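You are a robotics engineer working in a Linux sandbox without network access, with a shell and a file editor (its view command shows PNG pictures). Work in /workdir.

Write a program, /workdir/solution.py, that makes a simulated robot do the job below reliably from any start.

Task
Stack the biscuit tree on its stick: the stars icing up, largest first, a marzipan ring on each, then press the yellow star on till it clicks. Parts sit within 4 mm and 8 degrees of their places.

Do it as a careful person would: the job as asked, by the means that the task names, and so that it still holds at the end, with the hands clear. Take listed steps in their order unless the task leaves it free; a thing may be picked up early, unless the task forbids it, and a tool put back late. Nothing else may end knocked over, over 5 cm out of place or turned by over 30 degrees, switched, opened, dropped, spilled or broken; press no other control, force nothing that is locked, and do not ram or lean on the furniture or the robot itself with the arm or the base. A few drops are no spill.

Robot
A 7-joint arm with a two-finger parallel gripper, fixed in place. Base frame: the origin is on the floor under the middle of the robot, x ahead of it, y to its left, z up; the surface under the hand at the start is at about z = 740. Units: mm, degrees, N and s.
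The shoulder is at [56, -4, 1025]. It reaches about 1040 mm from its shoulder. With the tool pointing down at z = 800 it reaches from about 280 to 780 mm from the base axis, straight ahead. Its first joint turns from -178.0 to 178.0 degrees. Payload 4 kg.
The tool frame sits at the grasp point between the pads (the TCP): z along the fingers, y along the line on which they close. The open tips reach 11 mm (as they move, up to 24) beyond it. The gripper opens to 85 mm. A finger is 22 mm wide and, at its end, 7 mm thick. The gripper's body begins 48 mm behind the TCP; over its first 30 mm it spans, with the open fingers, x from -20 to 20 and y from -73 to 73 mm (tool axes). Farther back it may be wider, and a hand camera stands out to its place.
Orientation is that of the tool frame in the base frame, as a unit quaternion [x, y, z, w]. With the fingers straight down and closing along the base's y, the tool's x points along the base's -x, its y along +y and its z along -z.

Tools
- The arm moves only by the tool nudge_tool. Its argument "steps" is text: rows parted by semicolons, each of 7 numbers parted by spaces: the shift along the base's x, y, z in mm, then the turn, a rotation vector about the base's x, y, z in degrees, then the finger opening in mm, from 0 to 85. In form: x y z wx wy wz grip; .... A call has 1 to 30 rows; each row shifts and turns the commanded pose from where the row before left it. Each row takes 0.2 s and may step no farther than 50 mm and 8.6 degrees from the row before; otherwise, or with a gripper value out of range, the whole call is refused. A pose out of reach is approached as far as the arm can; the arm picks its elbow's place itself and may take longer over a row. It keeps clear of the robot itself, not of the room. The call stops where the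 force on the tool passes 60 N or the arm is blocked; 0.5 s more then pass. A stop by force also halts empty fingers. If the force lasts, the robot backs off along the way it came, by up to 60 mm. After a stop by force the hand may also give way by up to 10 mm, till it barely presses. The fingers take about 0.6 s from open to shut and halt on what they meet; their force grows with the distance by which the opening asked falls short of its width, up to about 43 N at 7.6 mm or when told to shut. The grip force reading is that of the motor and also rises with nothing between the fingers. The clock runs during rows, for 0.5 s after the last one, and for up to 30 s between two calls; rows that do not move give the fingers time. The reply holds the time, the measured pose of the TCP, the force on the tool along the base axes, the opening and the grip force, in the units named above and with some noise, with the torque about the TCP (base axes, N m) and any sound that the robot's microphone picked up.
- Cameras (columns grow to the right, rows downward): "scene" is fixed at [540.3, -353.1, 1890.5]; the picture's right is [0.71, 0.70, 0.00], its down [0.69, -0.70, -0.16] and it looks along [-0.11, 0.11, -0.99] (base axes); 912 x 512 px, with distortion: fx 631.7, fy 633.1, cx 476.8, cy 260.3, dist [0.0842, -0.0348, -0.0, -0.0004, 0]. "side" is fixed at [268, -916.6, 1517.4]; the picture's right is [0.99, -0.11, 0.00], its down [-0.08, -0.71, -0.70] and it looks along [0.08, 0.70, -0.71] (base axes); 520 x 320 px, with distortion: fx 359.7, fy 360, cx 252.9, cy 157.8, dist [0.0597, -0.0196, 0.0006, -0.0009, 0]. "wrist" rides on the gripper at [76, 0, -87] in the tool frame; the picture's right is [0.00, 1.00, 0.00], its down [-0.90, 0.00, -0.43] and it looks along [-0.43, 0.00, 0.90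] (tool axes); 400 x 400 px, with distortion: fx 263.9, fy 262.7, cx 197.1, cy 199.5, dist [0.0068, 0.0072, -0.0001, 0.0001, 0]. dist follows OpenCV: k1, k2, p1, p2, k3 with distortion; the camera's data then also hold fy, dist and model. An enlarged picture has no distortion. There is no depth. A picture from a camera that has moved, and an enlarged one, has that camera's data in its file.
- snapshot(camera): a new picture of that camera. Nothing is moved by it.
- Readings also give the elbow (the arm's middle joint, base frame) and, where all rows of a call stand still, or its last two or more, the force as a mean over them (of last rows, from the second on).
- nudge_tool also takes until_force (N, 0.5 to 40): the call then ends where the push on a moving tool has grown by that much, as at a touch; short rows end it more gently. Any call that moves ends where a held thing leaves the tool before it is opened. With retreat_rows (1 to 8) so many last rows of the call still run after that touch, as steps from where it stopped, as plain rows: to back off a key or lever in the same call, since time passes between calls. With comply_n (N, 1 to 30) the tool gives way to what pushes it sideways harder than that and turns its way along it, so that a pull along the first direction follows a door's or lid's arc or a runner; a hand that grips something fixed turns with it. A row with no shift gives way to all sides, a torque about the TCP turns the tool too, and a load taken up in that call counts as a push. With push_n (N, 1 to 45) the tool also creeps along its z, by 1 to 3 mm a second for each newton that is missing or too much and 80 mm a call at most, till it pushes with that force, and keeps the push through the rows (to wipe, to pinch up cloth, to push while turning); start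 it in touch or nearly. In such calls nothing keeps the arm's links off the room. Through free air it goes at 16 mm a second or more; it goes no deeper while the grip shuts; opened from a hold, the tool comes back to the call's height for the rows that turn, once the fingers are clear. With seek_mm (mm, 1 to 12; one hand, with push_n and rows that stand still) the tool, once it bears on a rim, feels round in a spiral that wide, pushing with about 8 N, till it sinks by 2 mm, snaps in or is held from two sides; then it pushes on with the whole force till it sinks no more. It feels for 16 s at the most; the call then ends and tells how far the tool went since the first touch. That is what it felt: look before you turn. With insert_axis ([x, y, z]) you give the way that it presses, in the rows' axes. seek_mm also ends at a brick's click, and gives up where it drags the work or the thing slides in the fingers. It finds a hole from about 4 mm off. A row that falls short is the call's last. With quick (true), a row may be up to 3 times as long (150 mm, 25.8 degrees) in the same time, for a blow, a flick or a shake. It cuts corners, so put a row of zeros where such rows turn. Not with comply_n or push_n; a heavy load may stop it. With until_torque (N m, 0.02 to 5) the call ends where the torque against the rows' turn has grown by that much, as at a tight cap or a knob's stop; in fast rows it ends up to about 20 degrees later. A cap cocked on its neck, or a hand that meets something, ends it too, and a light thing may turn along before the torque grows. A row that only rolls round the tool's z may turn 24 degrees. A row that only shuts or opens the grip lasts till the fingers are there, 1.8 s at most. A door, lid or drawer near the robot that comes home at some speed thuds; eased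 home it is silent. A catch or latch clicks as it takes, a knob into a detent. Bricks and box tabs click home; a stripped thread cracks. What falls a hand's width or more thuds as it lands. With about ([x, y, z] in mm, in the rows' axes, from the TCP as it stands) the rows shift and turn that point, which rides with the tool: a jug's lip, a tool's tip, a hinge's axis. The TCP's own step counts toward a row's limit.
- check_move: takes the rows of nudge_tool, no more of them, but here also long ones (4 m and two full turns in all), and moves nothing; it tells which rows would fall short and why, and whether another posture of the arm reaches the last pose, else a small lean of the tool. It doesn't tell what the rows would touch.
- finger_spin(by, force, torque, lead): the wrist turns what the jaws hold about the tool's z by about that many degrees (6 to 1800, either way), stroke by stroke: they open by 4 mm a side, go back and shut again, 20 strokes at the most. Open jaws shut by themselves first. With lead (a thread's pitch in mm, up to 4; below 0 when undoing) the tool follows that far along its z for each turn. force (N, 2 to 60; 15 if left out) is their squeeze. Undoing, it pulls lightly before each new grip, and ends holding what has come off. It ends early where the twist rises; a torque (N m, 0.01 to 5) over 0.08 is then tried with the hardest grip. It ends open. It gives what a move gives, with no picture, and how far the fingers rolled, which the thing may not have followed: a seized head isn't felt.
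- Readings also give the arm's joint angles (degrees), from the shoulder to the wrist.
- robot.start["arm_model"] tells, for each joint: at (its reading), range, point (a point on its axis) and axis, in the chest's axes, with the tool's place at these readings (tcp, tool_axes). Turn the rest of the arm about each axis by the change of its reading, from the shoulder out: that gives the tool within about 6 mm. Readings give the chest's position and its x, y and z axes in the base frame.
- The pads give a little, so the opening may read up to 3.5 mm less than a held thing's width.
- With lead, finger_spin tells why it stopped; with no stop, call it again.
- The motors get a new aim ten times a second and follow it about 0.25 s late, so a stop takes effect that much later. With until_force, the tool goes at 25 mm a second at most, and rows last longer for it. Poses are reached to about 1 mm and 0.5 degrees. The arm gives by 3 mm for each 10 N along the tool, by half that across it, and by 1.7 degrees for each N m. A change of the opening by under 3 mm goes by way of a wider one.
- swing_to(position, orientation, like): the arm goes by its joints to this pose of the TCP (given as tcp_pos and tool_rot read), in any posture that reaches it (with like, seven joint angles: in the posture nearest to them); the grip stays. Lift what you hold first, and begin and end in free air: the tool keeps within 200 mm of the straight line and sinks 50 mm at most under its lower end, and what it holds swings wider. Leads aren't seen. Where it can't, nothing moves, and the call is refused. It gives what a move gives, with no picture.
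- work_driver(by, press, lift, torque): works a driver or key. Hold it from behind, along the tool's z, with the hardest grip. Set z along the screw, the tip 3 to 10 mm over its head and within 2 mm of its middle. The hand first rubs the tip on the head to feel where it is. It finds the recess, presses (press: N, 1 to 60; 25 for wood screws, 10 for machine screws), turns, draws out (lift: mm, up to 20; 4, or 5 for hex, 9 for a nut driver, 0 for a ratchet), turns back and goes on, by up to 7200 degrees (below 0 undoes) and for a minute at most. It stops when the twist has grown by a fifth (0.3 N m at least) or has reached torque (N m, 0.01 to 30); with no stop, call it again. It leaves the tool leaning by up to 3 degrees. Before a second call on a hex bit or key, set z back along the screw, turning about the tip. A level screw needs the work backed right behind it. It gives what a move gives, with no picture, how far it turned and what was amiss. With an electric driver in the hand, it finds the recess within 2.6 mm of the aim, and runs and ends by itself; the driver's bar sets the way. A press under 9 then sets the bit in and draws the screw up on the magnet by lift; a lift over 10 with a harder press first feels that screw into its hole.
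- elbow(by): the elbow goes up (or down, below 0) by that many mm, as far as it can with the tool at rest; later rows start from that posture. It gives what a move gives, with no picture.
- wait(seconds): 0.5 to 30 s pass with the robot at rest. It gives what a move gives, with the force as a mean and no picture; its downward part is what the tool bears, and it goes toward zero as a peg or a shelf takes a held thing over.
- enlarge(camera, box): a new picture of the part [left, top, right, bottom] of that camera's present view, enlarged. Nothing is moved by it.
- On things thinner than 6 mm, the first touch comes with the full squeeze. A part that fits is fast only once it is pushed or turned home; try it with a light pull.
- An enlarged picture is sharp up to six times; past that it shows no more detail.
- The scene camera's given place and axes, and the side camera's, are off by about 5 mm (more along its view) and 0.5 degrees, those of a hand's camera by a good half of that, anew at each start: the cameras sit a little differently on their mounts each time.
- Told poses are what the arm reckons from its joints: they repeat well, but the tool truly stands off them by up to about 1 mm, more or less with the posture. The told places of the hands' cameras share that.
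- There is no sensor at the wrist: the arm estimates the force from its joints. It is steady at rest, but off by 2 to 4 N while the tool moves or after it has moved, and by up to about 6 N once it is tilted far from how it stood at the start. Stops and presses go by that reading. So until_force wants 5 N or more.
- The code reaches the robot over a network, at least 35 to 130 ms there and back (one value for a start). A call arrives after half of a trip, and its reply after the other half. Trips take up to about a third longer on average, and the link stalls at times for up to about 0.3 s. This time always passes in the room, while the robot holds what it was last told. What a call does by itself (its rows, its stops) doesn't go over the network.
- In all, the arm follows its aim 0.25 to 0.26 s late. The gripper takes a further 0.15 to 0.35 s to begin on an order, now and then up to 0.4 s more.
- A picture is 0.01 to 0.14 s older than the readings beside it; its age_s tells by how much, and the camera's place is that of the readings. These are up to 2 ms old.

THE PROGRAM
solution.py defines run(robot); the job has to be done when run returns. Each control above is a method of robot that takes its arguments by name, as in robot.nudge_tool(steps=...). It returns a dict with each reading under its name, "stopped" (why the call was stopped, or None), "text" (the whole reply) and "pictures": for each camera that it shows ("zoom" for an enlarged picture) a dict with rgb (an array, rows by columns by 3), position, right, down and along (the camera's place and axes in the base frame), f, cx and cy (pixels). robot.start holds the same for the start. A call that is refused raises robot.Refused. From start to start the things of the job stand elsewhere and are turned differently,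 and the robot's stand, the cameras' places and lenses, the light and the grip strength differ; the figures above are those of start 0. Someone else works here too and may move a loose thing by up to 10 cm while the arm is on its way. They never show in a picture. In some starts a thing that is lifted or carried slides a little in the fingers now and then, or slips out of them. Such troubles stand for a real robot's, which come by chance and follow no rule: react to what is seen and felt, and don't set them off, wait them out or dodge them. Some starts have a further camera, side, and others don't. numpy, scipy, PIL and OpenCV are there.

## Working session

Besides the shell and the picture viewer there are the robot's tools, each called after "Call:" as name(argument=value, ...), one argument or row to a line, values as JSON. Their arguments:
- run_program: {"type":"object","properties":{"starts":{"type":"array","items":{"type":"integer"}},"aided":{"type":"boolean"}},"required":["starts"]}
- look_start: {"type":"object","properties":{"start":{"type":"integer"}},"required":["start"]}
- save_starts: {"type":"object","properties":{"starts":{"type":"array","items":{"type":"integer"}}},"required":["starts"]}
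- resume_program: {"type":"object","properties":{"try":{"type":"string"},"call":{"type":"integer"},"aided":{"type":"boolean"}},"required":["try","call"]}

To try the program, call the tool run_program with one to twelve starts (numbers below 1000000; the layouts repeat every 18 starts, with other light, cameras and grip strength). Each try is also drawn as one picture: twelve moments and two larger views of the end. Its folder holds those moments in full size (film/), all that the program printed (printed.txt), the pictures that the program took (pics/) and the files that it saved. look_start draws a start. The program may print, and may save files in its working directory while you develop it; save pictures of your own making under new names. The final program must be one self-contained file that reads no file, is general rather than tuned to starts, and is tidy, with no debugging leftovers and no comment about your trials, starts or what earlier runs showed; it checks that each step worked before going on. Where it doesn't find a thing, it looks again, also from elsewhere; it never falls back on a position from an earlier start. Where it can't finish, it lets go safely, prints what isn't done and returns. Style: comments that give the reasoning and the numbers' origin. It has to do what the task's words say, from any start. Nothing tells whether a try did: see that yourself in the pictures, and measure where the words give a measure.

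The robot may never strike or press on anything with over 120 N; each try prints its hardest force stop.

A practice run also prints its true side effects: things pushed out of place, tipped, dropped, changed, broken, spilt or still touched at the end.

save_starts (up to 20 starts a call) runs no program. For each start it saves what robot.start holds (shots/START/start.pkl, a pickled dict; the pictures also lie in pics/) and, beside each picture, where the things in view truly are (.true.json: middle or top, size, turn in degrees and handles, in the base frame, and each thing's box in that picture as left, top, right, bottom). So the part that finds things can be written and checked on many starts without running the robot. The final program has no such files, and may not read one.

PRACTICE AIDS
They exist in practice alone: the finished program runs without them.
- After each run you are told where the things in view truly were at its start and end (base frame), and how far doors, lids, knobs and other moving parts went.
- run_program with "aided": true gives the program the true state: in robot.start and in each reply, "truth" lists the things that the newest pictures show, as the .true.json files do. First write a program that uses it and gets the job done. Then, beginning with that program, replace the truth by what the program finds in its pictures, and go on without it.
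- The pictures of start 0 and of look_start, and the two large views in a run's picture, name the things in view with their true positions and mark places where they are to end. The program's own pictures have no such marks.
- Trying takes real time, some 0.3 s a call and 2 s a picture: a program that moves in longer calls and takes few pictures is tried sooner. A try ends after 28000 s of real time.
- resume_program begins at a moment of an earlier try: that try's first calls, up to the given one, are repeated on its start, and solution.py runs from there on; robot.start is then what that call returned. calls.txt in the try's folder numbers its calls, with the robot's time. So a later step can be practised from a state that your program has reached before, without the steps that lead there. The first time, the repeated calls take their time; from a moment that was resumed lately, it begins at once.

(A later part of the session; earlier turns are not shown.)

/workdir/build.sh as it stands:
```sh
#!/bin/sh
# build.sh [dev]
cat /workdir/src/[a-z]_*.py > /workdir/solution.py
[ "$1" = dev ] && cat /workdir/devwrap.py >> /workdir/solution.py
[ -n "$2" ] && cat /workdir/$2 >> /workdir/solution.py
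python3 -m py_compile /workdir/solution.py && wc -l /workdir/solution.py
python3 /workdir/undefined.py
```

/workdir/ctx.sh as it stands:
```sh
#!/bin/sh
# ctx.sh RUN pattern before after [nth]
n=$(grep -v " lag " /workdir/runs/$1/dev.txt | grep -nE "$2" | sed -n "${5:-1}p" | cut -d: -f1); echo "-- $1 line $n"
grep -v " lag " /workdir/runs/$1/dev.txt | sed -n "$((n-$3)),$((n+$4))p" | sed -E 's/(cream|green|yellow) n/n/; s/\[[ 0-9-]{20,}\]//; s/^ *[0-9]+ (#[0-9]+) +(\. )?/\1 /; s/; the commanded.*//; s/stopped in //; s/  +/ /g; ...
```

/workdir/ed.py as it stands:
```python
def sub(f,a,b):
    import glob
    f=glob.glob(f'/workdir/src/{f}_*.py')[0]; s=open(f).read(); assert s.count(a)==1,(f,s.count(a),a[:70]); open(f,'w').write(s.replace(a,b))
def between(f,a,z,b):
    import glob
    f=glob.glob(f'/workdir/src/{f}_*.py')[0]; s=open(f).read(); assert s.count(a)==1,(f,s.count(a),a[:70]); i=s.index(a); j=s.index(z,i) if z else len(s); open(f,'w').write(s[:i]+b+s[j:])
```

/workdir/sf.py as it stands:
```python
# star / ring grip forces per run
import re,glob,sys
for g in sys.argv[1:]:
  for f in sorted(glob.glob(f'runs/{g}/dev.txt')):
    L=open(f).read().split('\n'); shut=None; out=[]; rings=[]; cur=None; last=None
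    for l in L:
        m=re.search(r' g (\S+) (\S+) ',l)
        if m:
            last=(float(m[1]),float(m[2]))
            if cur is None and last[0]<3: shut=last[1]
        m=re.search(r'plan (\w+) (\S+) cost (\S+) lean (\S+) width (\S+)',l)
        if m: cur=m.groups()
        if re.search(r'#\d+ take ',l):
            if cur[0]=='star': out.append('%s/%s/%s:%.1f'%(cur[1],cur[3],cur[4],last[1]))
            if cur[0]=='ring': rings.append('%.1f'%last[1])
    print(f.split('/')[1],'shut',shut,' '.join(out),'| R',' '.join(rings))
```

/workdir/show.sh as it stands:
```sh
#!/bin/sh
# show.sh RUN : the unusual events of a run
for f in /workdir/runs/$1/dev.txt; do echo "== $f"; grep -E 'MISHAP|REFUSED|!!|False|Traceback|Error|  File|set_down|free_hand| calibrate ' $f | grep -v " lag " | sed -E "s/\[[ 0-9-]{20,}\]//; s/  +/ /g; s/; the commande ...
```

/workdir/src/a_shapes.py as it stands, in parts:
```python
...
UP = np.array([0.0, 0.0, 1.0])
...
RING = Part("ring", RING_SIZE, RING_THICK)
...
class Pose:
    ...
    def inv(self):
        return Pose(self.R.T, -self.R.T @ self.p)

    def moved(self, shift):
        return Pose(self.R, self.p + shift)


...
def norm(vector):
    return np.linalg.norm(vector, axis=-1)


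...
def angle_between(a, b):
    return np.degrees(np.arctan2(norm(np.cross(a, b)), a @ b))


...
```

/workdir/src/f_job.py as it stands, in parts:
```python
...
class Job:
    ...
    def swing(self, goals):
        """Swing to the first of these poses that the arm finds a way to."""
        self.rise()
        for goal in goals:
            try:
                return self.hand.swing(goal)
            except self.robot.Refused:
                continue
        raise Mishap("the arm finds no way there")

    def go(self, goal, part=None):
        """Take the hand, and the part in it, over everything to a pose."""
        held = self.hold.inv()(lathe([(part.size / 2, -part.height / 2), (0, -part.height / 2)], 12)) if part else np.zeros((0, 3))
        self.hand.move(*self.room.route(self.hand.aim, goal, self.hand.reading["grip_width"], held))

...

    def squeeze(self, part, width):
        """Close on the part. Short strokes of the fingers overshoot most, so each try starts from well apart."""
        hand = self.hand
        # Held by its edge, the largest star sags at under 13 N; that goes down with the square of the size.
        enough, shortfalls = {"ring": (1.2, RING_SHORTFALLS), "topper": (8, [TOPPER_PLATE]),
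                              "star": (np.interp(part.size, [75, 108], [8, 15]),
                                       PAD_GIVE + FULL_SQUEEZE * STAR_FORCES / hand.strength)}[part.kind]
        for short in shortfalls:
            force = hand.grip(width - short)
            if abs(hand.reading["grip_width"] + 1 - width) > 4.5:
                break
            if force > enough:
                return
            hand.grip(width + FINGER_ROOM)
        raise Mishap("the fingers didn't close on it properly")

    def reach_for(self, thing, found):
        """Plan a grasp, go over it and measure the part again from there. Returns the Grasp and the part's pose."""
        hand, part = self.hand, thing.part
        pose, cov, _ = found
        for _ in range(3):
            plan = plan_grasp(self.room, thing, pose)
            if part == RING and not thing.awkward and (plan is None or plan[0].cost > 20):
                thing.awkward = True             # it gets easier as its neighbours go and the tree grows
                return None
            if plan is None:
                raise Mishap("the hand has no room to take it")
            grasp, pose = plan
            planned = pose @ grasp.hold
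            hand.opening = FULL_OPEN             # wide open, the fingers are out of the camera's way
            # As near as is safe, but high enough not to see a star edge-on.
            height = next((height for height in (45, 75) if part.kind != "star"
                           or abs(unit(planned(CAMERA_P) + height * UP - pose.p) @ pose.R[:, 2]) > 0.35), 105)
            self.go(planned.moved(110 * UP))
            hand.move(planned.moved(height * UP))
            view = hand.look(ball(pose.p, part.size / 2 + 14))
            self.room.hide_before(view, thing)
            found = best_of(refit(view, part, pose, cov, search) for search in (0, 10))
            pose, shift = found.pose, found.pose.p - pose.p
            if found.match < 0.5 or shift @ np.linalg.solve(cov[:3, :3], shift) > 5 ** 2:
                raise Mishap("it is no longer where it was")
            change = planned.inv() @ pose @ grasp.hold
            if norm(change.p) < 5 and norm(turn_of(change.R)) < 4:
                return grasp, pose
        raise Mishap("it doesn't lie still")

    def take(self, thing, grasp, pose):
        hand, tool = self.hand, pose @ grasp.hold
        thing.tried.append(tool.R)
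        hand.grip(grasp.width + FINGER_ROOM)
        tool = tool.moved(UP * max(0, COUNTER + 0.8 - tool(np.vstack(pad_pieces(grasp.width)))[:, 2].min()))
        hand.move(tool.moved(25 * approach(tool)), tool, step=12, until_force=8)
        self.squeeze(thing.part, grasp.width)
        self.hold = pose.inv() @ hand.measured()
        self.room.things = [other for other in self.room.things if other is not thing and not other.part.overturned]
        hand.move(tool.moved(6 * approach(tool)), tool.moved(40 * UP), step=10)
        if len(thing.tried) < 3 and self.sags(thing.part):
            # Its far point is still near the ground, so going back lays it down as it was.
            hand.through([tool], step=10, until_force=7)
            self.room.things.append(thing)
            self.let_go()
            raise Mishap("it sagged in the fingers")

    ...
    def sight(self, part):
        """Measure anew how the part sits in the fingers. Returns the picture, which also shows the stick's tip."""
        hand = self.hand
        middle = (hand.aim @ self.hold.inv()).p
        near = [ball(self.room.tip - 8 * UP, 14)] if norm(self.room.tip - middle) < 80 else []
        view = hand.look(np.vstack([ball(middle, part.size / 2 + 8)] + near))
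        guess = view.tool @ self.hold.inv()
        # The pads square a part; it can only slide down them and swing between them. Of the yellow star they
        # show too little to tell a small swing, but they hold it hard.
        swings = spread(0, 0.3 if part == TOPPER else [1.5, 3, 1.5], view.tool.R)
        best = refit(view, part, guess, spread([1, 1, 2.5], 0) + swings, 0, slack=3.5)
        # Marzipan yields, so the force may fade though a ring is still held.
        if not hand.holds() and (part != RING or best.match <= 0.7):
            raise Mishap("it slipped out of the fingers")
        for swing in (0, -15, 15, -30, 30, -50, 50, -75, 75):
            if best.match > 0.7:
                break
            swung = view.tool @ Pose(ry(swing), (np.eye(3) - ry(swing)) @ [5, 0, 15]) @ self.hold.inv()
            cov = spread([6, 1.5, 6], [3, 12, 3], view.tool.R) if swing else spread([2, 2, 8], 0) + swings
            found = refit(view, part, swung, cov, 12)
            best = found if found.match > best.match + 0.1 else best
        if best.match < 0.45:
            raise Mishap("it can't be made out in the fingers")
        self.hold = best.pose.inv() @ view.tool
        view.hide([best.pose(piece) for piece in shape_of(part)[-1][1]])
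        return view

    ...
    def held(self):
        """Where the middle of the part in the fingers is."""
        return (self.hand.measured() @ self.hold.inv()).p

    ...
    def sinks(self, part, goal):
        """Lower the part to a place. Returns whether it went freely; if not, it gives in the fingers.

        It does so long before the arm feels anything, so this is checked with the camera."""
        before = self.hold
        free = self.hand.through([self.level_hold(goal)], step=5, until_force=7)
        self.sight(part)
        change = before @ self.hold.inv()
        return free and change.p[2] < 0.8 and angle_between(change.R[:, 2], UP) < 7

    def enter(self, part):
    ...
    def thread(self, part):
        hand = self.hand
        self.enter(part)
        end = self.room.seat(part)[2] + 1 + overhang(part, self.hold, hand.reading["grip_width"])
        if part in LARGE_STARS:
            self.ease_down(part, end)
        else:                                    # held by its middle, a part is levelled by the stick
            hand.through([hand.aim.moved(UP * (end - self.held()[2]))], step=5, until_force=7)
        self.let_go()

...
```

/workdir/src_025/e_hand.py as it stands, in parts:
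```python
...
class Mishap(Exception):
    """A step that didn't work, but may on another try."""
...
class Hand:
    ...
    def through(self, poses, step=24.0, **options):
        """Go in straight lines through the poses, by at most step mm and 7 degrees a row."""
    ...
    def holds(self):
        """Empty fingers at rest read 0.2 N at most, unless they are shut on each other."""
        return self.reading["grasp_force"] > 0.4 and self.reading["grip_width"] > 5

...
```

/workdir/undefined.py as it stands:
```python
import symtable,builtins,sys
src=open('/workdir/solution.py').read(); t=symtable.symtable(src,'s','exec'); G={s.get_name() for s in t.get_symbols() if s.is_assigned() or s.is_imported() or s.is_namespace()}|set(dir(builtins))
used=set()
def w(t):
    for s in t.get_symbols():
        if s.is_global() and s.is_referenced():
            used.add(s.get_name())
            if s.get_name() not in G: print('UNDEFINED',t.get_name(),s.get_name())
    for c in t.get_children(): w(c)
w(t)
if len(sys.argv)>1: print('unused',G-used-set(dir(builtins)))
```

Call:
run_program(
  starts=[23,24,27,30,31,33,35,19],
)

```text
start 23: the program ran to its end; ended at 841 s after 611 calls; force stops 0; side effects: none; picture: runs/032_start23/film.png
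truly, at the start (base frame, mm): tree stand middle [635.0, -173.0, 834.0], turned -135.0 degrees; star biscuit middle [921.0, -72.0, 759.0], turned 41.0 degrees; marzipan ring middle [554.0, 45.0, 746.0], turned 97.0 degrees; star biscuit middle [296.0, -383.0, 745.0], turned -42.0 degrees; marzipan ring middle [698.0, 161.0, 746.0], turned 178.0 degrees; star biscuit middle [606.0, -412.0, 763.0], turned -32.0 degrees; marzipan ring middle [754.0, 176.0, 764.0], turned 21.0 degrees; star biscuit middle [873.0, 139.0, 745.0], turned 153.0 degrees; marzipan ring middle [544.0, -97.0, 746.0], turned -63.0 degrees; star biscuit middle [513.0, -522.0, 755.0], turned -111.0 degrees; marzipan ring middle [706.0, -311.0, 746.0], turned 130.0 degrees; star biscuit middle [798.0, 77.0, 763.0], turned 70.0 degrees; marzipan ring middle [408.0, -293.0, 764.0], turned -33.0 degrees; star biscuit middle [592.0, 3.0, 754.0], turned -45.0 degrees; marzipan ring middle [451.0, -313.0, 764.0], turned 9.0 degrees; sugar star middle [292.0, -230.0, 763.0], turned -106.0 degrees
truly, at the end (base frame, mm): tree stand middle [635.0, -173.0, 834.0], turned -135.0 degrees; star biscuit middle [635.0, -173.0, 765.0], turned 90.0 degrees; marzipan ring middle [634.0, -173.0, 863.0], turned -108.0 degrees; star biscuit middle [635.0, -173.0, 787.0], turned -29.0 degrees; marzipan ring middle [635.0, -173.0, 885.0], turned -55.0 degrees; star biscuit middle [635.0, -172.0, 809.0], turned 15.0 degrees; marzipan ring middle [635.0, -173.0, 907.0], turned 155.0 degrees; star biscuit middle [635.0, -173.0, 830.0], turned 150.0 degrees; marzipan ring middle [635.0, -173.0, 841.0], turned 96.0 degrees; star biscuit middle [635.0, -172.0, 852.0], turned 45.0 degrees; marzipan ring middle [634.0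, -173.0, 819.0], turned 160.0 degrees; star biscuit middle [635.0, -174.0, 874.0], turned 95.0 degrees; marzipan ring middle [635.0, -173.0, 798.0], turned 163.0 degrees; star biscuit middle [635.0, -173.0, 896.0], turned 150.0 degrees; marzipan ring middle [634.0, -172.0, 776.0], turned 75.0 degrees; sugar star middle [635.0, -173.0, 939.0], turned -105.0 degrees
stacked 15 real 864 cpu 49

start 24: the program ran to its end; ended at 795 s after 601 calls; force stops 0; side effects: none; picture: runs/032_start24/film.png
truly, at the start (base frame, mm): tree stand middle [612.0, -216.0, 834.0], turned -135.0 degrees; star biscuit middle [763.0, -115.0, 763.0], turned -135.0 degrees; marzipan ring middle [945.0, -34.0, 746.0], turned -91.0 degrees; star biscuit middle [323.0, -385.0, 763.0], turned -144.0 degrees; marzipan ring middle [723.0, -243.0, 746.0], turned -67.0 degrees; star biscuit middle [554.0, -493.0, 755.0], turned -69.0 degrees; marzipan ring middle [692.0, -45.0, 764.0], turned -34.0 degrees; star biscuit middle [726.0, 118.0, 763.0], turned 113.0 degrees; marzipan ring middle [534.0, -134.0, 746.0], turned 161.0 degrees; star biscuit middle [405.0, -554.0, 761.0], turned 58.0 degrees; marzipan ring middle [474.0, -149.0, 746.0], turned 36.0 degrees; star biscuit middle [568.0, -72.0, 745.0], turned 161.0 degrees; marzipan ring middle [368.0, -137.0, 746.0], turned 56.0 degrees; star biscuit middle [843.0, -197.0, 745.0], turned -86.0 degrees; marzipan ring middle [394.0, -290.0, 764.0], turned 117.0 degrees; sugar star middle [685.0, -151.0, 763.0], turned -39.0 degrees
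truly, at the end (base frame, mm): tree stand middle [612.0, -216.0, 834.0], turned -135.0 degrees; star biscuit middle [612.0, -216.0, 765.0], turned -165.0 degrees; marzipan ring middle [611.0, -216.0, 907.0], turned 155.0 degrees; star biscuit middle [612.0, -217.0, 787.0], turned -150.0 degrees; marzipan ring middle [611.0, -216.0, 776.0], turned -66.0 degrees; star biscuit middle [611.0, -216.0, 809.0], turned -60.0 degrees; marzipan ring middle [611.0, -215.0, 798.0], turned -53.0 degrees; star biscuit middle [611.0, -216.0, 830.0], turned 75.0 degrees; marzipan ring middle [611.0, -216.0, 841.0], turned 165.0 degrees; star biscuit middle [611.0, -216.0, 852.0], turned -60.0 degrees; marzipan ring middle [611.0, -216.0, 819.0], turned 47.0 degrees; star biscuit middle [612.0, -216.0, 874.0], turned 165.0 degrees; marzipan ring middle [612.0, -216.0, 885.0], turned 111.0 degrees; star biscuit middle [611.0, -216.0, 896.0], turned -120.0 degrees; marzipan ring middle [612.0, -216.0, 863.0], turned 149.0 degrees; sugar star middle [612.0, -216.0, 939.0], turned 0.0 degrees
stacked 15 real 830 cpu 58

start 27: the program ran to its end; ended at 750 s after 572 calls; force stops 0; side effects: none; picture: runs/032_start27/film.png
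truly, at the start (base frame, mm): tree stand middle [589.0, -152.0, 834.0], turned -134.0 degrees; star biscuit middle [770.0, -52.0, 763.0], turned -132.0 degrees; marzipan ring middle [809.0, -167.0, 746.0], turned 172.0 degrees; star biscuit middle [272.0, -360.0, 745.0], turned -30.0 degrees; marzipan ring middle [919.0, 66.0, 746.0], turned 47.0 degrees; star biscuit middle [574.0, -374.0, 756.0], turned 131.0 degrees; marzipan ring middle [613.0, 160.0, 746.0], turned 86.0 degrees; star biscuit middle [744.0, 207.0, 756.0], turned -79.0 degrees; marzipan ring middle [519.0, -69.0, 746.0], turned 51.0 degrees; star biscuit middle [509.0, -453.0, 745.0], turned 71.0 degrees; marzipan ring middle [452.0, -80.0, 746.0], turned -51.0 degrees; star biscuit middle [904.0, -1.0, 763.0], turned 42.0 degrees; marzipan ring middle [228.0, -278.0, 746.0], turned 85.0 degrees; star biscuit middle [655.0, -282.0, 745.0], turned 158.0 degrees; marzipan ring middle [424.0, -250.0, 764.0], turned -11.0 degrees; sugar star middle [402.0, -175.0, 781.0], turned -35.0 degrees
truly, at the end (base frame, mm): tree stand middle [589.0, -152.0, 834.0], turned -134.0 degrees; star biscuit middle [590.0, -151.0, 765.0], turned -165.0 degrees; marzipan ring middle [589.0, -152.0, 819.0], turned 118.0 degrees; star biscuit middle [590.0, -152.0, 787.0], turned -30.0 degrees; marzipan ring middle [589.0, -151.0, 907.0], turned -95.0 degrees; star biscuit middle [589.0, -152.0, 809.0], turned 119.0 degrees; marzipan ring middle [589.0, -152.0, 841.0], turned 7.0 degrees; star biscuit middle [590.0, -152.0, 830.0], turned -90.0 degrees; marzipan ring middle [589.0, -152.0, 776.0], turned 29.0 degrees; star biscuit middle [589.0, -152.0, 852.0], turned 61.0 degrees; marzipan ring middle [589.0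, -151.0, 798.0], turned -36.0 degrees; star biscuit middle [589.0, -152.0, 874.0], turned 75.0 degrees; marzipan ring middle [589.0, -152.0, 885.0], turned -73.0 degrees; star biscuit middle [589.0, -152.0, 896.0], turned -15.0 degrees; marzipan ring middle [589.0, -151.0, 863.0], turned 165.0 degrees; sugar star middle [589.0, -152.0, 939.0], turned 30.0 degrees
stacked 15 real 800 cpu 53

start 30: the program ran to its end; ended at 719 s after 533 calls; force stops 0; side effects: none; picture: runs/032_start30/film.png
truly, at the start (base frame, mm): tree stand middle [542.0, -258.0, 834.0], turned -134.0 degrees; star biscuit middle [677.0, -348.0, 745.0], turned -129.0 degrees; marzipan ring middle [682.0, -127.0, 764.0], turned 129.0 degrees; star biscuit middle [314.0, -405.0, 763.0], turned -113.0 degrees; marzipan ring middle [355.0, -154.0, 746.0], turned 75.0 degrees; star biscuit middle [516.0, -503.0, 745.0], turned -94.0 degrees; marzipan ring middle [647.0, 119.0, 746.0], turned 82.0 degrees; star biscuit middle [752.0, -202.0, 763.0], turned -93.0 degrees; marzipan ring middle [561.0, -113.0, 746.0], turned -12.0 degrees; star biscuit middle [377.0, -553.0, 763.0], turned 67.0 degrees; marzipan ring middle [253.0, -258.0, 746.0], turned -167.0 degrees; star biscuit middle [748.0, 92.0, 745.0], turned 131.0 degrees; marzipan ring middle [486.0, -102.0, 746.0], turned -48.0 degrees; star biscuit middle [846.0, 13.0, 745.0], turned -76.0 degrees; marzipan ring middle [177.0, -330.0, 746.0], turned 164.0 degrees; sugar star middle [500.0, -141.0, 763.0], turned 52.0 degrees
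truly, at the end (base frame, mm): tree stand middle [542.0, -258.0, 834.0], turned -134.0 degrees; star biscuit middle [541.0, -258.0, 765.0], turned -105.0 degrees; marzipan ring middle [542.0, -258.0, 819.0], turned 126.0 degrees; star biscuit middle [541.0, -258.0, 787.0], turned -105.0 degrees; marzipan ring middle [542.0, -258.0, 776.0], turned -116.0 degrees; star biscuit middle [542.0, -258.0, 809.0], turned -90.0 degrees; marzipan ring middle [541.0, -258.0, 907.0], turned -35.0 degrees; star biscuit middle [541.0, -257.0, 830.0], turned -120.0 degrees; marzipan ring middle [541.0, -257.0, 798.0], turned 30.0 degrees; star biscuit middle [542.0, -258.0, 852.0], turned 120.0 degrees; marzipan ring middle [542.0, -257.0, 863.0], turned -12.0 degrees; star biscuit middle [542.0, -257.0, 874.0], turned 99.0 degrees; marzipan ring middle [542.0, -257.0, 841.0], turned -54.0 degrees; star biscuit middle [542.0, -257.0, 896.0], turned -60.0 degrees; marzipan ring middle [541.0, -258.0, 885.0], turned -27.0 degrees; sugar star middle [542.0, -258.0, 939.0], turned 120.0 degrees
stacked 15 real 764 cpu 50

start 31: the program ran to its end; ended at 801 s after 581 calls; force stops 0; side effects: none; picture: runs/032_start31/film.png
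truly, at the start (base frame, mm): tree stand middle [441.0, 270.0, 834.0], turned -46.0 degrees; star biscuit middle [351.0, 495.0, 763.0], turned 39.0 degrees; marzipan ring middle [73.0, 415.0, 746.0], turned 40.0 degrees; star biscuit middle [605.0, 35.0, 763.0], turned -42.0 degrees; marzipan ring middle [420.0, 575.0, 746.0], turned -121.0 degrees; star biscuit middle [617.0, 230.0, 763.0], turned -28.0 degrees; marzipan ring middle [389.0, 653.0, 746.0], turned -35.0 degrees; star biscuit middle [170.0, 549.0, 756.0], turned -81.0 degrees; marzipan ring middle [502.0, 2.0, 764.0], turned 163.0 degrees; star biscuit middle [708.0, 151.0, 763.0], turned -151.0 degrees; marzipan ring middle [646.0, -81.0, 746.0], turned 46.0 degrees; star biscuit middle [330.0, 341.0, 758.0], turned 54.0 degrees; marzipan ring middle [687.0, -26.0, 746.0], turned -76.0 degrees; star biscuit middle [323.0, 165.0, 745.0], turned -178.0 degrees; marzipan ring middle [762.0, 88.0, 746.0], turned 120.0 degrees; sugar star middle [516.0, 416.0, 763.0], turned -126.0 degrees
truly, at the end (base frame, mm): tree stand middle [441.0, 270.0, 834.0], turned -46.0 degrees; star biscuit middle [442.0, 271.0, 765.0], turned 30.0 degrees; marzipan ring middle [441.0, 269.0, 885.0], turned -83.0 degrees; star biscuit middle [441.0, 270.0, 787.0], turned -15.0 degrees; marzipan ring middle [440.0, 270.0, 907.0], turned 155.0 degrees; star biscuit middle [442.0, 269.0, 809.0], turned -15.0 degrees; marzipan ring middle [441.0, 269.0, 841.0], turned -39.0 degrees; star biscuit middle [440.0, 269.0, 830.0], turned -90.0 degrees; marzipan ring middle [441.0, 270.0, 776.0], turned 153.0 degrees; star biscuit middle [441.0, 270.0, 852.0], turned 15.0 degrees; marzipan ring middle [441.0, 270.0, 863.0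], turned 63.0 degrees; star biscuit middle [441.0, 270.0, 874.0], turned 180.0 degrees; marzipan ring middle [441.0, 270.0, 819.0], turned -39.0 degrees; star biscuit middle [442.0, 270.0, 896.0], turned 120.0 degrees; marzipan ring middle [442.0, 270.0, 798.0], turned -91.0 degrees; sugar star middle [441.0, 270.0, 939.0], turned 135.0 degrees
stacked 15 real 849 cpu 52

start 33: the program ran to its end; ended at 789 s after 595 calls; force stops 0; side effects: none; picture: runs/032_start33/film.png
truly, at the start (base frame, mm): tree stand middle [460.0, -155.0, 834.0], turned 46.0 degrees; star biscuit middle [624.0, -78.0, 763.0], turned -31.0 degrees; marzipan ring middle [894.0, -153.0, 746.0], turned -131.0 degrees; star biscuit middle [296.0, -523.0, 755.0], turned 136.0 degrees; marzipan ring middle [836.0, -33.0, 764.0], turned 115.0 degrees; star biscuit middle [552.0, -521.0, 756.0], turned 60.0 degrees; marzipan ring middle [648.0, -363.0, 746.0], turned -100.0 degrees; star biscuit middle [785.0, -258.0, 745.0], turned 25.0 degrees; marzipan ring middle [166.0, -380.0, 746.0], turned 110.0 degrees; star biscuit middle [415.0, -477.0, 763.0], turned 93.0 degrees; marzipan ring middle [269.0, -335.0, 746.0], turned -54.0 degrees; star biscuit middle [595.0, -244.0, 745.0], turned 64.0 degrees; marzipan ring middle [570.0, -369.0, 746.0], turned -144.0 degrees; star biscuit middle [656.0, 79.0, 763.0], turned -150.0 degrees; marzipan ring middle [392.0, -280.0, 764.0], turned -15.0 degrees; sugar star middle [348.0, -430.0, 781.0], turned -75.0 degrees
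truly, at the end (base frame, mm): tree stand middle [460.0, -155.0, 834.0], turned 46.0 degrees; star biscuit middle [461.0, -155.0, 765.0], turned -45.0 degrees; marzipan ring middle [459.0, -155.0, 863.0], turned -162.0 degrees; star biscuit middle [460.0, -155.0, 787.0], turned 150.0 degrees; marzipan ring middle [460.0, -156.0, 841.0], turned -21.0 degrees; star biscuit middle [460.0, -155.0, 809.0], turned 135.0 degrees; marzipan ring middle [459.0, -155.0, 819.0], turned 114.0 degrees; star biscuit middle [460.0, -155.0, 830.0], turned -30.0 degrees; marzipan ring middle [460.0, -155.0, 907.0], turned -35.0 degrees; star biscuit middle [461.0, -156.0, 852.0], turned 105.0 degrees; marzipan ring middle [460.0, -155.0, 885.0], turned 105.0 degrees; star biscuit middle [460.0, -155.0, 874.0], turned 60.0 degrees; marzipan ring middle [460.0, -155.0, 798.0], turned -126.0 degrees; star biscuit middle [460.0, -155.0, 896.0], turned -180.0 degrees; marzipan ring middle [460.0, -155.0, 776.0], turned 45.0 degrees; sugar star middle [460.0, -155.0, 939.0], turned 45.0 degrees
stacked 15 real 832 cpu 54

start 35: the program ran to its end; ended at 1028 s after 740 calls; force stops 0; side effects: none; picture: runs/032_start35/film.png
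truly, at the start (base frame, mm): tree stand middle [444.0, 409.0, 834.0], turned 42.0 degrees; star biscuit middle [257.0, 661.0, 760.0], turned 113.0 degrees; marzipan ring middle [82.0, 362.0, 746.0], turned -12.0 degrees; star biscuit middle [523.0, 57.0, 763.0], turned -131.0 degrees; marzipan ring middle [348.0, 612.0, 746.0], turned 127.0 degrees; star biscuit middle [544.0, 278.0, 763.0], turned 1.0 degrees; marzipan ring middle [129.0, 631.0, 746.0], turned 13.0 degrees; star biscuit middle [314.0, 288.0, 745.0], turned -43.0 degrees; marzipan ring middle [593.0, 186.0, 764.0], turned -31.0 degrees; star biscuit middle [691.0, 252.0, 754.0], turned 14.0 degrees; marzipan ring middle [466.0, -23.0, 746.0], turned -33.0 degrees; star biscuit middle [9.0, 496.0, 745.0], turned -100.0 degrees; marzipan ring middle [420.0, 226.0, 764.0], turned 32.0 degrees; star biscuit middle [240.0, 522.0, 763.0], turned 43.0 degrees; marzipan ring middle [361.0, 93.0, 746.0], turned -149.0 degrees; sugar star middle [565.0, -23.0, 763.0], turned 98.0 degrees
truly, at the end (base frame, mm): tree stand middle [444.0, 409.0, 834.0], turned 42.0 degrees; star biscuit middle [444.0, 409.0, 765.0], turned 60.0 degrees; marzipan ring middle [444.0, 409.0, 841.0], turned -134.0 degrees; star biscuit middle [444.0, 408.0, 787.0], turned -60.0 degrees; marzipan ring middle [445.0, 409.0, 776.0], turned -165.0 degrees; star biscuit middle [444.0, 409.0, 809.0], turned 30.0 degrees; marzipan ring middle [444.0, 409.0, 798.0], turned -54.0 degrees; star biscuit middle [444.0, 408.0, 830.0], turned -90.0 degrees; marzipan ring middle [444.0, 409.0, 885.0], turned 144.0 degrees; star biscuit middle [444.0, 409.0, 852.0], turned 60.0 degrees; marzipan ring middle [444.0, 408.0, 819.0], turned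 -160.0 degrees; star biscuit middle [444.0, 409.0, 874.0], turned 45.0 degrees; marzipan ring middle [444.0, 409.0, 863.0], turned 18.0 degrees; star biscuit middle [444.0, 408.0, 896.0], turned 15.0 degrees; marzipan ring middle [444.0, 409.0, 907.0], turned 71.0 degrees; sugar star middle [444.0, 409.0, 939.0], turned 90.0 degrees
stacked 15 real 1053 cpu 66

start 19: the program ran to its end; ended at 724 s after 544 calls; force stops 0; side effects: none; picture: runs/032_start19/film.png
truly, at the start (base frame, mm): tree stand middle [593.0, -301.0, 834.0], turned 47.0 degrees; star biscuit middle [776.0, -356.0, 745.0], turned 24.0 degrees; marzipan ring middle [722.0, 33.0, 746.0], turned 5.0 degrees; star biscuit middle [307.0, -520.0, 745.0], turned -49.0 degrees; marzipan ring middle [714.0, -231.0, 764.0], turned -81.0 degrees; star biscuit middle [573.0, -486.0, 760.0], turned -111.0 degrees; marzipan ring middle [478.0, -259.0, 746.0], turned 175.0 degrees; star biscuit middle [841.0, -113.0, 763.0], turned 140.0 degrees; marzipan ring middle [520.0, -218.0, 746.0], turned -92.0 degrees; star biscuit middle [364.0, -320.0, 763.0], turned 134.0 degrees; marzipan ring middle [259.0, -441.0, 746.0], turned 72.0 degrees; star biscuit middle [824.0, 28.0, 745.0], turned 2.0 degrees; marzipan ring middle [418.0, -171.0, 746.0], turned -101.0 degrees; star biscuit middle [863.0, -222.0, 745.0], turned 155.0 degrees; marzipan ring middle [392.0, -581.0, 746.0], turned -68.0 degrees; sugar star middle [433.0, -226.0, 763.0], turned 45.0 degrees
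truly, at the end (base frame, mm): tree stand middle [593.0, -301.0, 834.0], turned 47.0 degrees; star biscuit middle [594.0, -301.0, 765.0], turned 0.0 degrees; marzipan ring middle [593.0, -301.0, 863.0], turned -114.0 degrees; star biscuit middle [592.0, -300.0, 787.0], turned -45.0 degrees; marzipan ring middle [594.0, -300.0, 776.0], turned -81.0 degrees; star biscuit middle [593.0, -301.0, 809.0], turned -120.0 degrees; marzipan ring middle [594.0, -301.0, 798.0], turned 16.0 degrees; star biscuit middle [593.0, -301.0, 830.0], turned 135.0 degrees; marzipan ring middle [593.0, -301.0, 819.0], turned -80.0 degrees; star biscuit middle [593.0, -301.0, 852.0], turned 0.0 degrees; marzipan ring middle [593.0, -301.0, 885.0], turned 135.0 degrees; star biscuit middle [594.0, -301.0, 874.0], turned -30.0 degrees; marzipan ring middle [593.0, -300.0, 841.0], turned -90.0 degrees; star biscuit middle [593.0, -301.0, 896.0], turned 120.0 degrees; marzipan ring middle [594.0, -300.0, 907.0], turned -9.0 degrees; sugar star middle [593.0, -301.0, 939.0], turned 105.0 degrees
stacked 15 real 773 cpu 49
```

```bash
cd /workdir; ./show.sh '032*' 150 | grep -vE "free_hand|add False|calibrate|heard: snap"; python3 sf.py '032*'
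```

```text
== /workdir/runs/032_start19/dev.txt
== /workdir/runs/032_start23/dev.txt
 108 #71 MISHAP take the fingers didn't close on it properly | 17_reach_for_0 green n2 m0.88 p[921.5 -71.9 759. ] d[ 1. 0.4 -0.1] tilt17.3
 224 #162 . nudge [633.1, -178.4, 807.0] F [-2.8, 0.9, 2.6] g 22.8 0.1 !! heard: thud stopped in row 30: the force on the tool changed by as much as w
== /workdir/runs/032_start24/dev.txt
 468 #367 . nudge [582.7, -307.8, 961.5] F [-0.6, 0.8, 2.3] g 63.2 0.0 !! stopped in row 23: the held thing left the tool
 473 #367 MISHAP over_tip a move was cut short (stopped in row 23: the held thing left the tool) | 122_follow_stand_8 red n1 m0.94 p[ 611.7 -214.9 739
 473 #368 MISHAP sight it slipped out of the fingers | 123_sight_8 green n1 m0.00 p[ 581.1 -308.6 945.5] d[0. 0. 0.] tilt10.0
 479 #374 sees_seated False 125_sees_seated_8 green n6 m0.10 p[ 612. -214.4 852.2] d[ 0.3 0.2 -0.2] tilt1.7
 488 #378 sees_seated False 127_sees_seated_8 green n6 m0.12 p[ 611.2 -215.1 852.7] d[-0.5 -0.5 0.3] tilt3.4
 668 #509 MISHAP reach_for it is no longer where it was | 167_reach_for_12 green n2 m0.00 p[ 842.3 -195.1 744.9] d[0. 0. 0.] tilt0.0
== /workdir/runs/032_start27/dev.txt
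 285 #217 MISHAP reach_for it is no longer where it was | 72_reach_for_4 green n2 m0.15 p[ 587.2 -384.7 757.2] d[ 13.6 -10.4 1.9] tilt13.6
== /workdir/runs/032_start30/dev.txt
== /workdir/runs/032_start31/dev.txt
 627 #450 REFUSED swing_to it found no way there; nothing moved
 627 #451 REFUSED swing_to it found no way there; nothing moved
 627 #452 REFUSED swing_to it found no way there; nothing moved
 627 #453 REFUSED swing_to it found no way there; nothing moved
 748 #533 sinks False ring24 z -5.7 slid [0.13 0.02 -0.00] tilt 8.0
== /workdir/runs/032_start33/dev.txt
 106 #63 MISHAP take it sagged in the fingers | 20_sight_0 green n4 m0.92 p[623.5 -75.8 791.2] d[-0.2 4. -0.8] tilt14.9
 396 #302 . nudge [643.6, -366.2, 767.6] F [0.1, -0.1, 1.4] g 22.9 0.1 !! stopped in row 1: the held thing left the tool
== /workdir/runs/032_start35/dev.txt
 230 #159 MISHAP reach_for it is no longer where it was | 63_reach_for_3 cream n2 m0.43 p[361.1 92.6 746.1] d[-0.5 0.1 0.1] tilt0.3
 252 #173 . nudge [417.7, 230.8, 785.8] F [0.7, 0.7, 0.6] g 22.4 0.7 !! stopped in row 1: the held thing left the tool
 289 #195 set_down None
 308 #206 . nudge [593.7, 181.6, 785.0] F [-0.6, -1.9, 1.0] g 22.4 0.8 !! stopped in row 1: the held thing left the tool
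 339 #227 set_down None
 415 #278 . nudge [518.0, 303.2, 991.4] F [-1.6, -0.2, 1.0] g 43.2 0.1 !! stopped in row 14: the held thing left the tool
 419 #278 MISHAP over_tip a move was cut short (stopped in row 14: the held thing left the tool) | 90_follow_stand_4 red n1 m0.94 p[444.3 408.8 739.9]
 419 #279 MISHAP sight it slipped out of the fingers | 91_sight_4 green n1 m0.00 p[514.1 338.6 971.2] d[0. 0. 0.] tilt0.7
 424 #285 sees_seated False 93_sees_seated_4 green n6 m0.08 p[445. 408.6 807.3] d[ 0.7 -0.1 -1.6] tilt1.7
 432 #289 sees_seated False 95_sees_seated_4 green n6 m0.10 p[444.3 410.1 805. ] d[ 0. 1.4 -3.9] tilt11.0
 575 #406 REFUSED swing_to it found no way there; nothing moved
 575 #407 REFUSED swing_to it found no way there; nothing moved
 575 #408 REFUSED swing_to it found no way there; nothing moved
 686 #472 MISHAP reach_for it is no longer where it was | 158_reach_for_9 cream n2 m0.48 p[361. 92.7 746.1] d[-0.4 0.1 0.1] tilt0.4
 733 #510 REFUSED swing_to it found no way there; nothing moved
 733 #511 REFUSED swing_to it found no way there; nothing moved
 733 #512 REFUSED swing_to it found no way there; nothing moved
 733 #513 REFUSED swing_to it found no way there; nothing moved
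 818 #571 sinks False ring24 z -5.5 slid [0.28 -0.05 -0.13] tilt 10.2
 825 #582 sinks False ring24 z -5.4 slid [0.09 -0.09 -0.43] tilt 14.7
 833 #594 sinks False ring24 z -5.5 slid [-0.20 -0.00 -0.20] tilt 9.9
 855 #608 set_down None
032_start19 shut 30.9 108/20/57:16.0 98/20/52:16.3 88/25/47:11.6 78/25/42:11.8 68/40/68:12.2 58/25/58:12.2 48/35/48:11.5 | R 2.3 3.1 3.1 2.2 2.3 2.1 2.6
032_start23 shut 35.3 108/45/57:16.4 98/20/52:12.7 88/20/47:12.8 78/30/42:8.3 68/40/68:8.4 58/25/58:9.2 48/25/48:8.5 | R 0.9 1.7 3.2 3.4 1.2 4.2 3.1
032_start24 shut 21.6 108/20/57:15.6 98/20/52:13.7 88/25/47:13.1 78/25/42:10.4 68/40/68:10.9 68/40/68:10.5 58/25/58:10.5 48/40/48:10.8 | R 2.8 2.0 2.9 2.8 1.9 1.4 2.7
032_start27 shut 18.3 108/20/57:15.7 98/20/52:14.7 88/20/47:12.7 78/25/42:9.8 68/40/68:10.1 58/35/58:10.6 48/25/48:10.3 | R 2.6 1.2 2.0 2.6 1.9 0.9 1.1
032_start30 shut 22.7 108/20/57:15.8 98/20/52:12.9 88/20/47:13.2 78/25/42:13.3 68/40/68:13.4 58/25/58:13.5 48/25/48:13.9 | R 2.3 1.9 1.7 2.1 1.9 1.2 2.5
032_start31 shut 26.7 108/20/57:15.6 98/20/52:13.4 88/20/47:12.8 78/25/42:10.8 68/40/68:10.6 58/25/58:10.2 48/25/48:10.2 | R 2.6 2.0 0.9 2.1 2.5 1.9 2.2
032_start33 shut 30.0 108/20/57:15.0 98/20/52:14.6 88/25/47:10.2 78/25/42:8.5 68/30/37:9.2 58/25/58:11.5 48/25/48:12.3 | R 2.9 1.4 1.2 1.7 3.7 1.0 1.9
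032_start35 shut 26.1 108/20/57:15.6 98/20/52:15.5 88/20/47:15.5 88/20/47:15.8 78/25/42:15.5 68/40/68:16.2 58/25/58:15.3 48/25/48:15.4 | R 1.6 1.8 2.1 1.7 1.3 2.0 1.7 2.1 1.7 2.8
```

View /workdir/runs/032_start35/film.png

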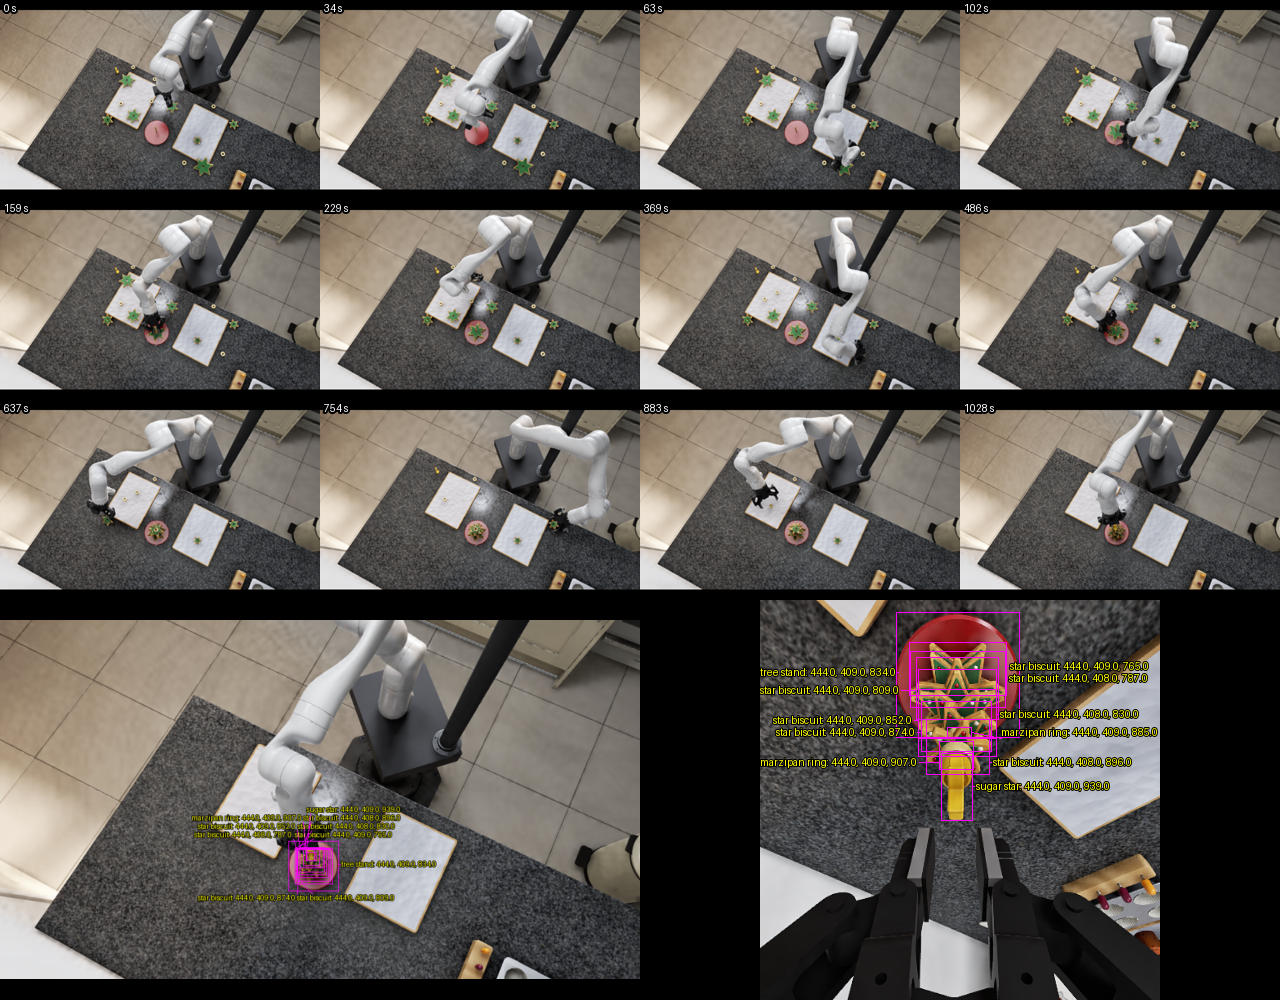

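```bash
cd /workdir && grep -E "plan |PRINT" runs/032_start35/dev.txt | cut -c1-110 | sed -n '4,14p;20,34p'; W=110 ./ctx.sh 032_start35 "set_down None" 24 0 1 | cut -c1-120;  W=110 ./ctx.sh 032_start23 "MISHAP take" 36 0 1 | grep -oE "plan.*|reach_for.*| g \S+ \S+" | tr '\n' ' '
```

```text
  221 #156 plan ring 24.0 cost 3.0 lean 38 width 24 q[29. 53.  0. 97. 13. 68. 10.]
  230 #159 PRINT ring 2: it is no longer where it was
  240 #166 plan ring 24.0 cost 2.3 lean 38 width 24 q[55. 50.  0. 97. 37. 61. 32.]
  277 #189 PRINT ring 2: it is held so that it can't go down the stick
  296 #199 plan ring 24.0 cost 2.2 lean 38 width 24 q[ -1.  55.   0.  83. -46.  58. -51.]
  327 #221 PRINT ring 2: it is held so that it can't go down the stick
  349 #231 plan ring 24.0 cost 2.3 lean 38 width 24 q[ 66.  62.   0.  70. -47.  58. -61.]
  397 #263 plan star 88 cost 2.2 lean 20 width 47 q[ 16.  49.   0.  85. -24.  50. -82.]
  403 #266 plan star 88 cost 2.0 lean 20 width 47 q[ 15.  48.   0.  90. -30.  44. -74.]
  419 #278 PRINT the 88 mm star: a move was cut short (stopped in row 14: the held thing left the tool; the co
  442 #295 plan star 88 cost 2.2 lean 20 width 47 q[ 18.  50.   0.  82. -23.  50. -88.]
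  677 #469 plan ring 24.0 cost 2.9 lean 34 width 24 q[ 28.  50.   0. 100.  12.  63.  11.]
  686 #472 PRINT ring 5: it is no longer where it was
  696 #479 plan ring 24.0 cost 2.3 lean 34 width 24 q[39. 50.  0. 93. 34. 60. 37.]
  744 #516 plan star 58 cost 0.9 lean 25 width 58 q[109.  53.   0.  84.  26.  58.  44.]
  787 #545 plan ring 24.0 cost 2.2 lean 30 width 24 q[  2.  53.   0.  84. -35.  58. -52.]
  793 #548 plan ring 24.0 cost 2.2 lean 30 width 24 q[ -1.  53.   0.  87. -42.  57. -49.]
  839 #601 PRINT ring 6: it is held so that it can't go down the stick
  862 #612 plan ring 24.0 cost 2.1 lean 30 width 24 q[41. 51.  0. 87. 37. 55. 53.]
  869 #615 plan ring 24.0 cost 2.2 lean 30 width 24 q[  8.  50.   0.  90. -37.  51. -58.]
  883 #619 plan ring 24.0 cost 2.2 lean 30 width 24 q[  5.  49.   0.  95. -47.  47. -52.]
  922 #655 plan star 48 cost 0.3 lean 25 width 48 q[ 58.  47.   0.  94. -40.  39. -72.]
  955 #683 plan ring 24.0 cost 2.5 lean 30 width 24 q[ 28.  47.   0. 105.  13.  57.  12.]
  993 #712 plan topper 41.0 cost 0.4 lean 15 width 9 q[-12.  47.   0.  89. -18.  51. -57.]
 1026 #739 PRINT The tree is stacked, and the yellow star has clicked on.
-- 032_start35 line 226
#175 nudge [417.7, 230.8, 785.8] F [0.7, 0.6, 0.6] g 35.2 0.1 
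#176 nudge [417.7, 230.8, 785.8] F [0.6, 0.6, 0.6] g 35.2 0.0 
#177 nudge [417.7, 230.8, 785.8] F [0.7, 0.8, 0.5] g 22.7 0.5 
#178 nudge [417.7, 230.8, 785.8] F [0.8, 0.7, 0.7] g 22.7 0.8 
#179 nudge [417.7, 230.8, 785.8] F [0.9, 0.7, 0.8] g 35.5 0.2 
#180 nudge [417.7, 230.8, 785.8] F [1.1, 0.9, 0.8] g 35.5 0.1 
#181 nudge [417.7, 230.8, 785.8] F [0.9, 0.9, 0.8] g 22.4 2.0 
#182 nudge [417.7, 230.8, 785.8] F [0.9, 0.9, 0.8] g 22.4 2.0 
#183 nudge [417.5, 230.7, 824.7] F [0.2, 0.2, -0.7] g 22.4 1.8 
#183 take 66_reach_for_3 n2 m0.97 p[420.2 225.6 764.2] d[0.1 -0.3 0.2] tilt0.7
#184 follow_stand [444.3 408.7 927.9] 67_follow_stand_3 red n1 m0.92 p[444.3 408.9 739.9] d[0. 0.2 -0. ] tilt0
#185 nudge [368.5, 313.5, 883.4] F [0.1, -0.4, 0.4] g 22.4 2.1 
#186 nudge [445.8, 403.4, 969.8] F [-0.8, -0.7, 1.0] g 22.4 2.2 
#187 sight 68_sight_3 n1 m0.97 p[444.3 409.3 948.2] d[-0. 0.3 0.2] tilt4.1
#187 over_tip 68_sight_3 n1 m0.97 p[444.3 409.3 948.2] d[-0. 0.3 0.2] tilt4.1 wood n2 m0.97 p[444.3 408.6 927.
#188 nudge [445.8, 404.0, 961.7] F [-0.3, 0.9, 3.0] g 22.4 2.4 
#189 sight 69_sight_3 n1 m0.97 p[444.3 408.7 939.8] d[-0.1 0.3 -0.2] tilt0.6
#189 PRINT ring 2: it is held so that it can't go down the stick
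#190 nudge [445.2, 404.7, 977.2] F [-0.1, 0.8, 0.9] g 22.4 2.1 
#191 nudge [487.4, 144.5, 836.1] F [-2.5, 0.8, 0.7] g 22.4 1.5 
#192 nudge [487.2, 143.9, 786.3] F [-1.3, -0.1, 2.4] g 22.4 2.3 
#193 nudge [487.1, 144.9, 786.0] F [-1.4, -0.4, 1.7] g 33.3 0.0 
#194 nudge [487.1, 144.9, 786.1] F [-1.3, -0.6, 1.8] g 33.3 0.0 
#195 nudge [487.7, 145.0, 816.9] F [-1.9, -1.2, 0.4] g 33.3 0.0 
#195 set_down None
reach_for 17_reach_for_0 n2 m0.88 p[921.5 -71.9 759. ] d[1. 0.4 -0.1] tilt17.3  g 68.4 0.0  g 68.4 0.0  g 68.4 0.0  g 56.8 8.9  g 57.2 8.2  g 68.4 0.1  g 68.4 0.1  g 53.2 0.1  g 53.2 0.1  g 68.4 0.0  g 68.4 0.2  g 53.2 0.1  g 53.2 0.0  g 68.4 0.0  g 68.4 0.1  g 53.2 0.1  g 53.2 0.0  g 68.4 0.1  g 68.4 0.2  g 53.2 0.1  g 53.2 0.0  g 68.4 0.0  g 68.4 0.0  g 52.4 0.1  g 52.4 0.1  g 68.4 0.1  g 68.4 0.1  g 52.4 0.1  g 52.4 0.1  g 68.4 0.1  g 68.4 0.0  g 52.4 0.0  g 52.4 0.0  g 68.4 0.1  g 68.4 0.1 reach_for_0 n2 m0.88 p[921.5 -71.9 759. ] d[1. 0. 
```

```bash
cd /workdir && cp -r src src_032 && cat > e33.py <<'E'
from ed import *
# A rings: small tilts are neither measurable nor harmful
sub('f','''        self.hold = best.pose.inv() @ view.tool
''','''        if part == RING and angle_between(best.pose.R[:, 2], guess.R[:, 2]) < 6:
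            best = best._replace(pose=Pose(guess.R, best.pose.p))        # a ring's outline tells its tilt no better
        self.hold = best.pose.inv() @ view.tool
''')
sub('f','''        return free and change.p[2] < 0.8 and angle_between(change.R[:, 2], UP) < 7
''','''        # The tip's cone tilts a ring by up to 15 degrees as it guides it; a ring that has missed tilts by over 25.
        return free and change.p[2] < 0.8 and angle_between(change.R[:, 2], UP) < (16 if part == RING else 7)
''')
sub('f','''            hand.through([hand.aim.moved(UP * (end - self.held()[2]))], step=5, until_force=7)
''','''            # Its lower face has been pushed towards the stick, and the hand follows that.
            aim = hand.aim.moved((hand.aim.R @ self.hold.R[2]) * [-1, -1, 0] * part.height / 2)
            hand.through([aim.moved(-2 * UP), aim.moved(UP * (end - self.held()[2]))], step=5, until_force=7)
''')
# B, E
sub('f','''    def squeeze(self, part, width):''','''    def squeeze(self, thing, width):''')
sub('f','''        hand = self.hand
        # Held by its edge''','''        hand, part = self.hand, thing.part
        # Held by its edge''')
sub('f','''[75, 108], [8, 15]),''','''[75, 108], [8, 15 + min(thing.failures, 3) / 3]),''')
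sub('f','''+ 1 - width) > 4.5:''','''+ 1 - width) > 4.5 or part != RING and not hand.holds():''')
sub('f','self.squeeze(thing.part, grasp.width)','self.squeeze(thing, grasp.width)')
# C
sub('f','''            if found.match < 0.5 or shift @ np.linalg.solve(cov[:3, :3], shift) > 5 ** 2:
''','''            # Less of the outline has to show if it is just where it was expected.
            if found.match < np.interp(norm(shift), [1, 3], [0.35, 0.5]) or shift @ np.linalg.solve(cov[:3, :3], shift) > 5 ** 2:
                thing.tried.append(planned.R)
''')
# D
sub('f','''        """Swing to the first of these poses that the arm finds a way to."""''','''        """Swing to the first of these poses that the arm finds a way to. Failing that, go there row by row."""''')
sub('f','''        raise Mishap("the arm finds no way there")
''','''        if self.room.tip is None or not goals:
            raise Mishap("the arm finds no way there")
        return self.go(goals[0])
''')
E
python3 e33.py; sed -n '/the whole$/,$p' src/f_job.py | head -45; grep -n "sinks False\|slipped\|thud" runs/032_start23/dev.txt | cut -c1-100;  W=110 ./ctx.sh 032_start23 "thud" 22 6 1 | grep -oE "plan.*|take|sinks.*|sees.*| g \S+ \S+" | tr '\n' ' '
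```

```text
    # ------------------------------------------------------------------ the whole
    def add(self, part):
        """One try at putting the next part on. Returns whether it is seen to be on."""
        thing, found = self.find(part)
        try:
            plan = self.reach_for(thing, found)
            if plan is None:
                return False
            self.take(thing, *plan)
            if thing.part.overturned:
                self.set_down(thing.part)
                return False
            self.press_on() if part == TOPPER else self.thread(part)
            if self.sees_seated(part):
                return True
        except Mishap as mishap:
            print(f"{name_of(self.room.stacked)}: {mishap}")
            thing.failures += 1
            if not self.free_hand(thing.part):
                return False
        # A part that left the fingers over the stick has slid to its seat. Otherwise it lies somewhere new.
        if self.is_seated(part) and (part != TOPPER or self.clicked):
            return True
        self.room.missing = part
        self.survey()
        return False

    def build(self):
        for tries_left in (2, 1, 0):
            try:
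                self.prepare()
                break
            except Mishap:
                if not tries_left:
                    raise
        for part in TREE:
            if not any(self.add(part) for _ in range(12)):
                raise Mishap("every try failed")
            self.room.stacked += 1


def name_of(index):
    part = TREE[index]
    return {"star": f"the {part.size:.0f} mm star", "ring": f"ring {index // 2 + 1}", "topper": "the yellow star"}[part.kind]

203:  224 #162    . nudge [633.1, -178.4, 807.0] F [-2.8, 0.9, 2.6] g 22.8 0.1 [-45  58 -19  74 -26 
 g 85.2 0.1  g 85.2 0.0  g 34.8 0.0  g 34.8 0.0  g 34.8 0.1  g 23.2 1.2  g 23.2 1.4  g 23.2 0.9 take  g 23.2 1.2  g 23.2 1.3  g 23.2 1.5  g 23.2 1.2  g 23.2 1.0 sinks True ring24 z -5.6 slid [0.04 -0.03 -0.12] tilt 3.8  g 22.8 0.1  g 34.0 0.0  g 34.0 0.2  g 34.0 0.0 sees_seated True 45_sees_seated_1 n1 m1.00 p[634.6 -172.2 776.2] d[-0.6 0.5 0.6] tilt1.4  g 34.0 0.0 
```

```bash
cd /workdir && ./build.sh dev
```

```text
1854 /workdir/solution.py
```

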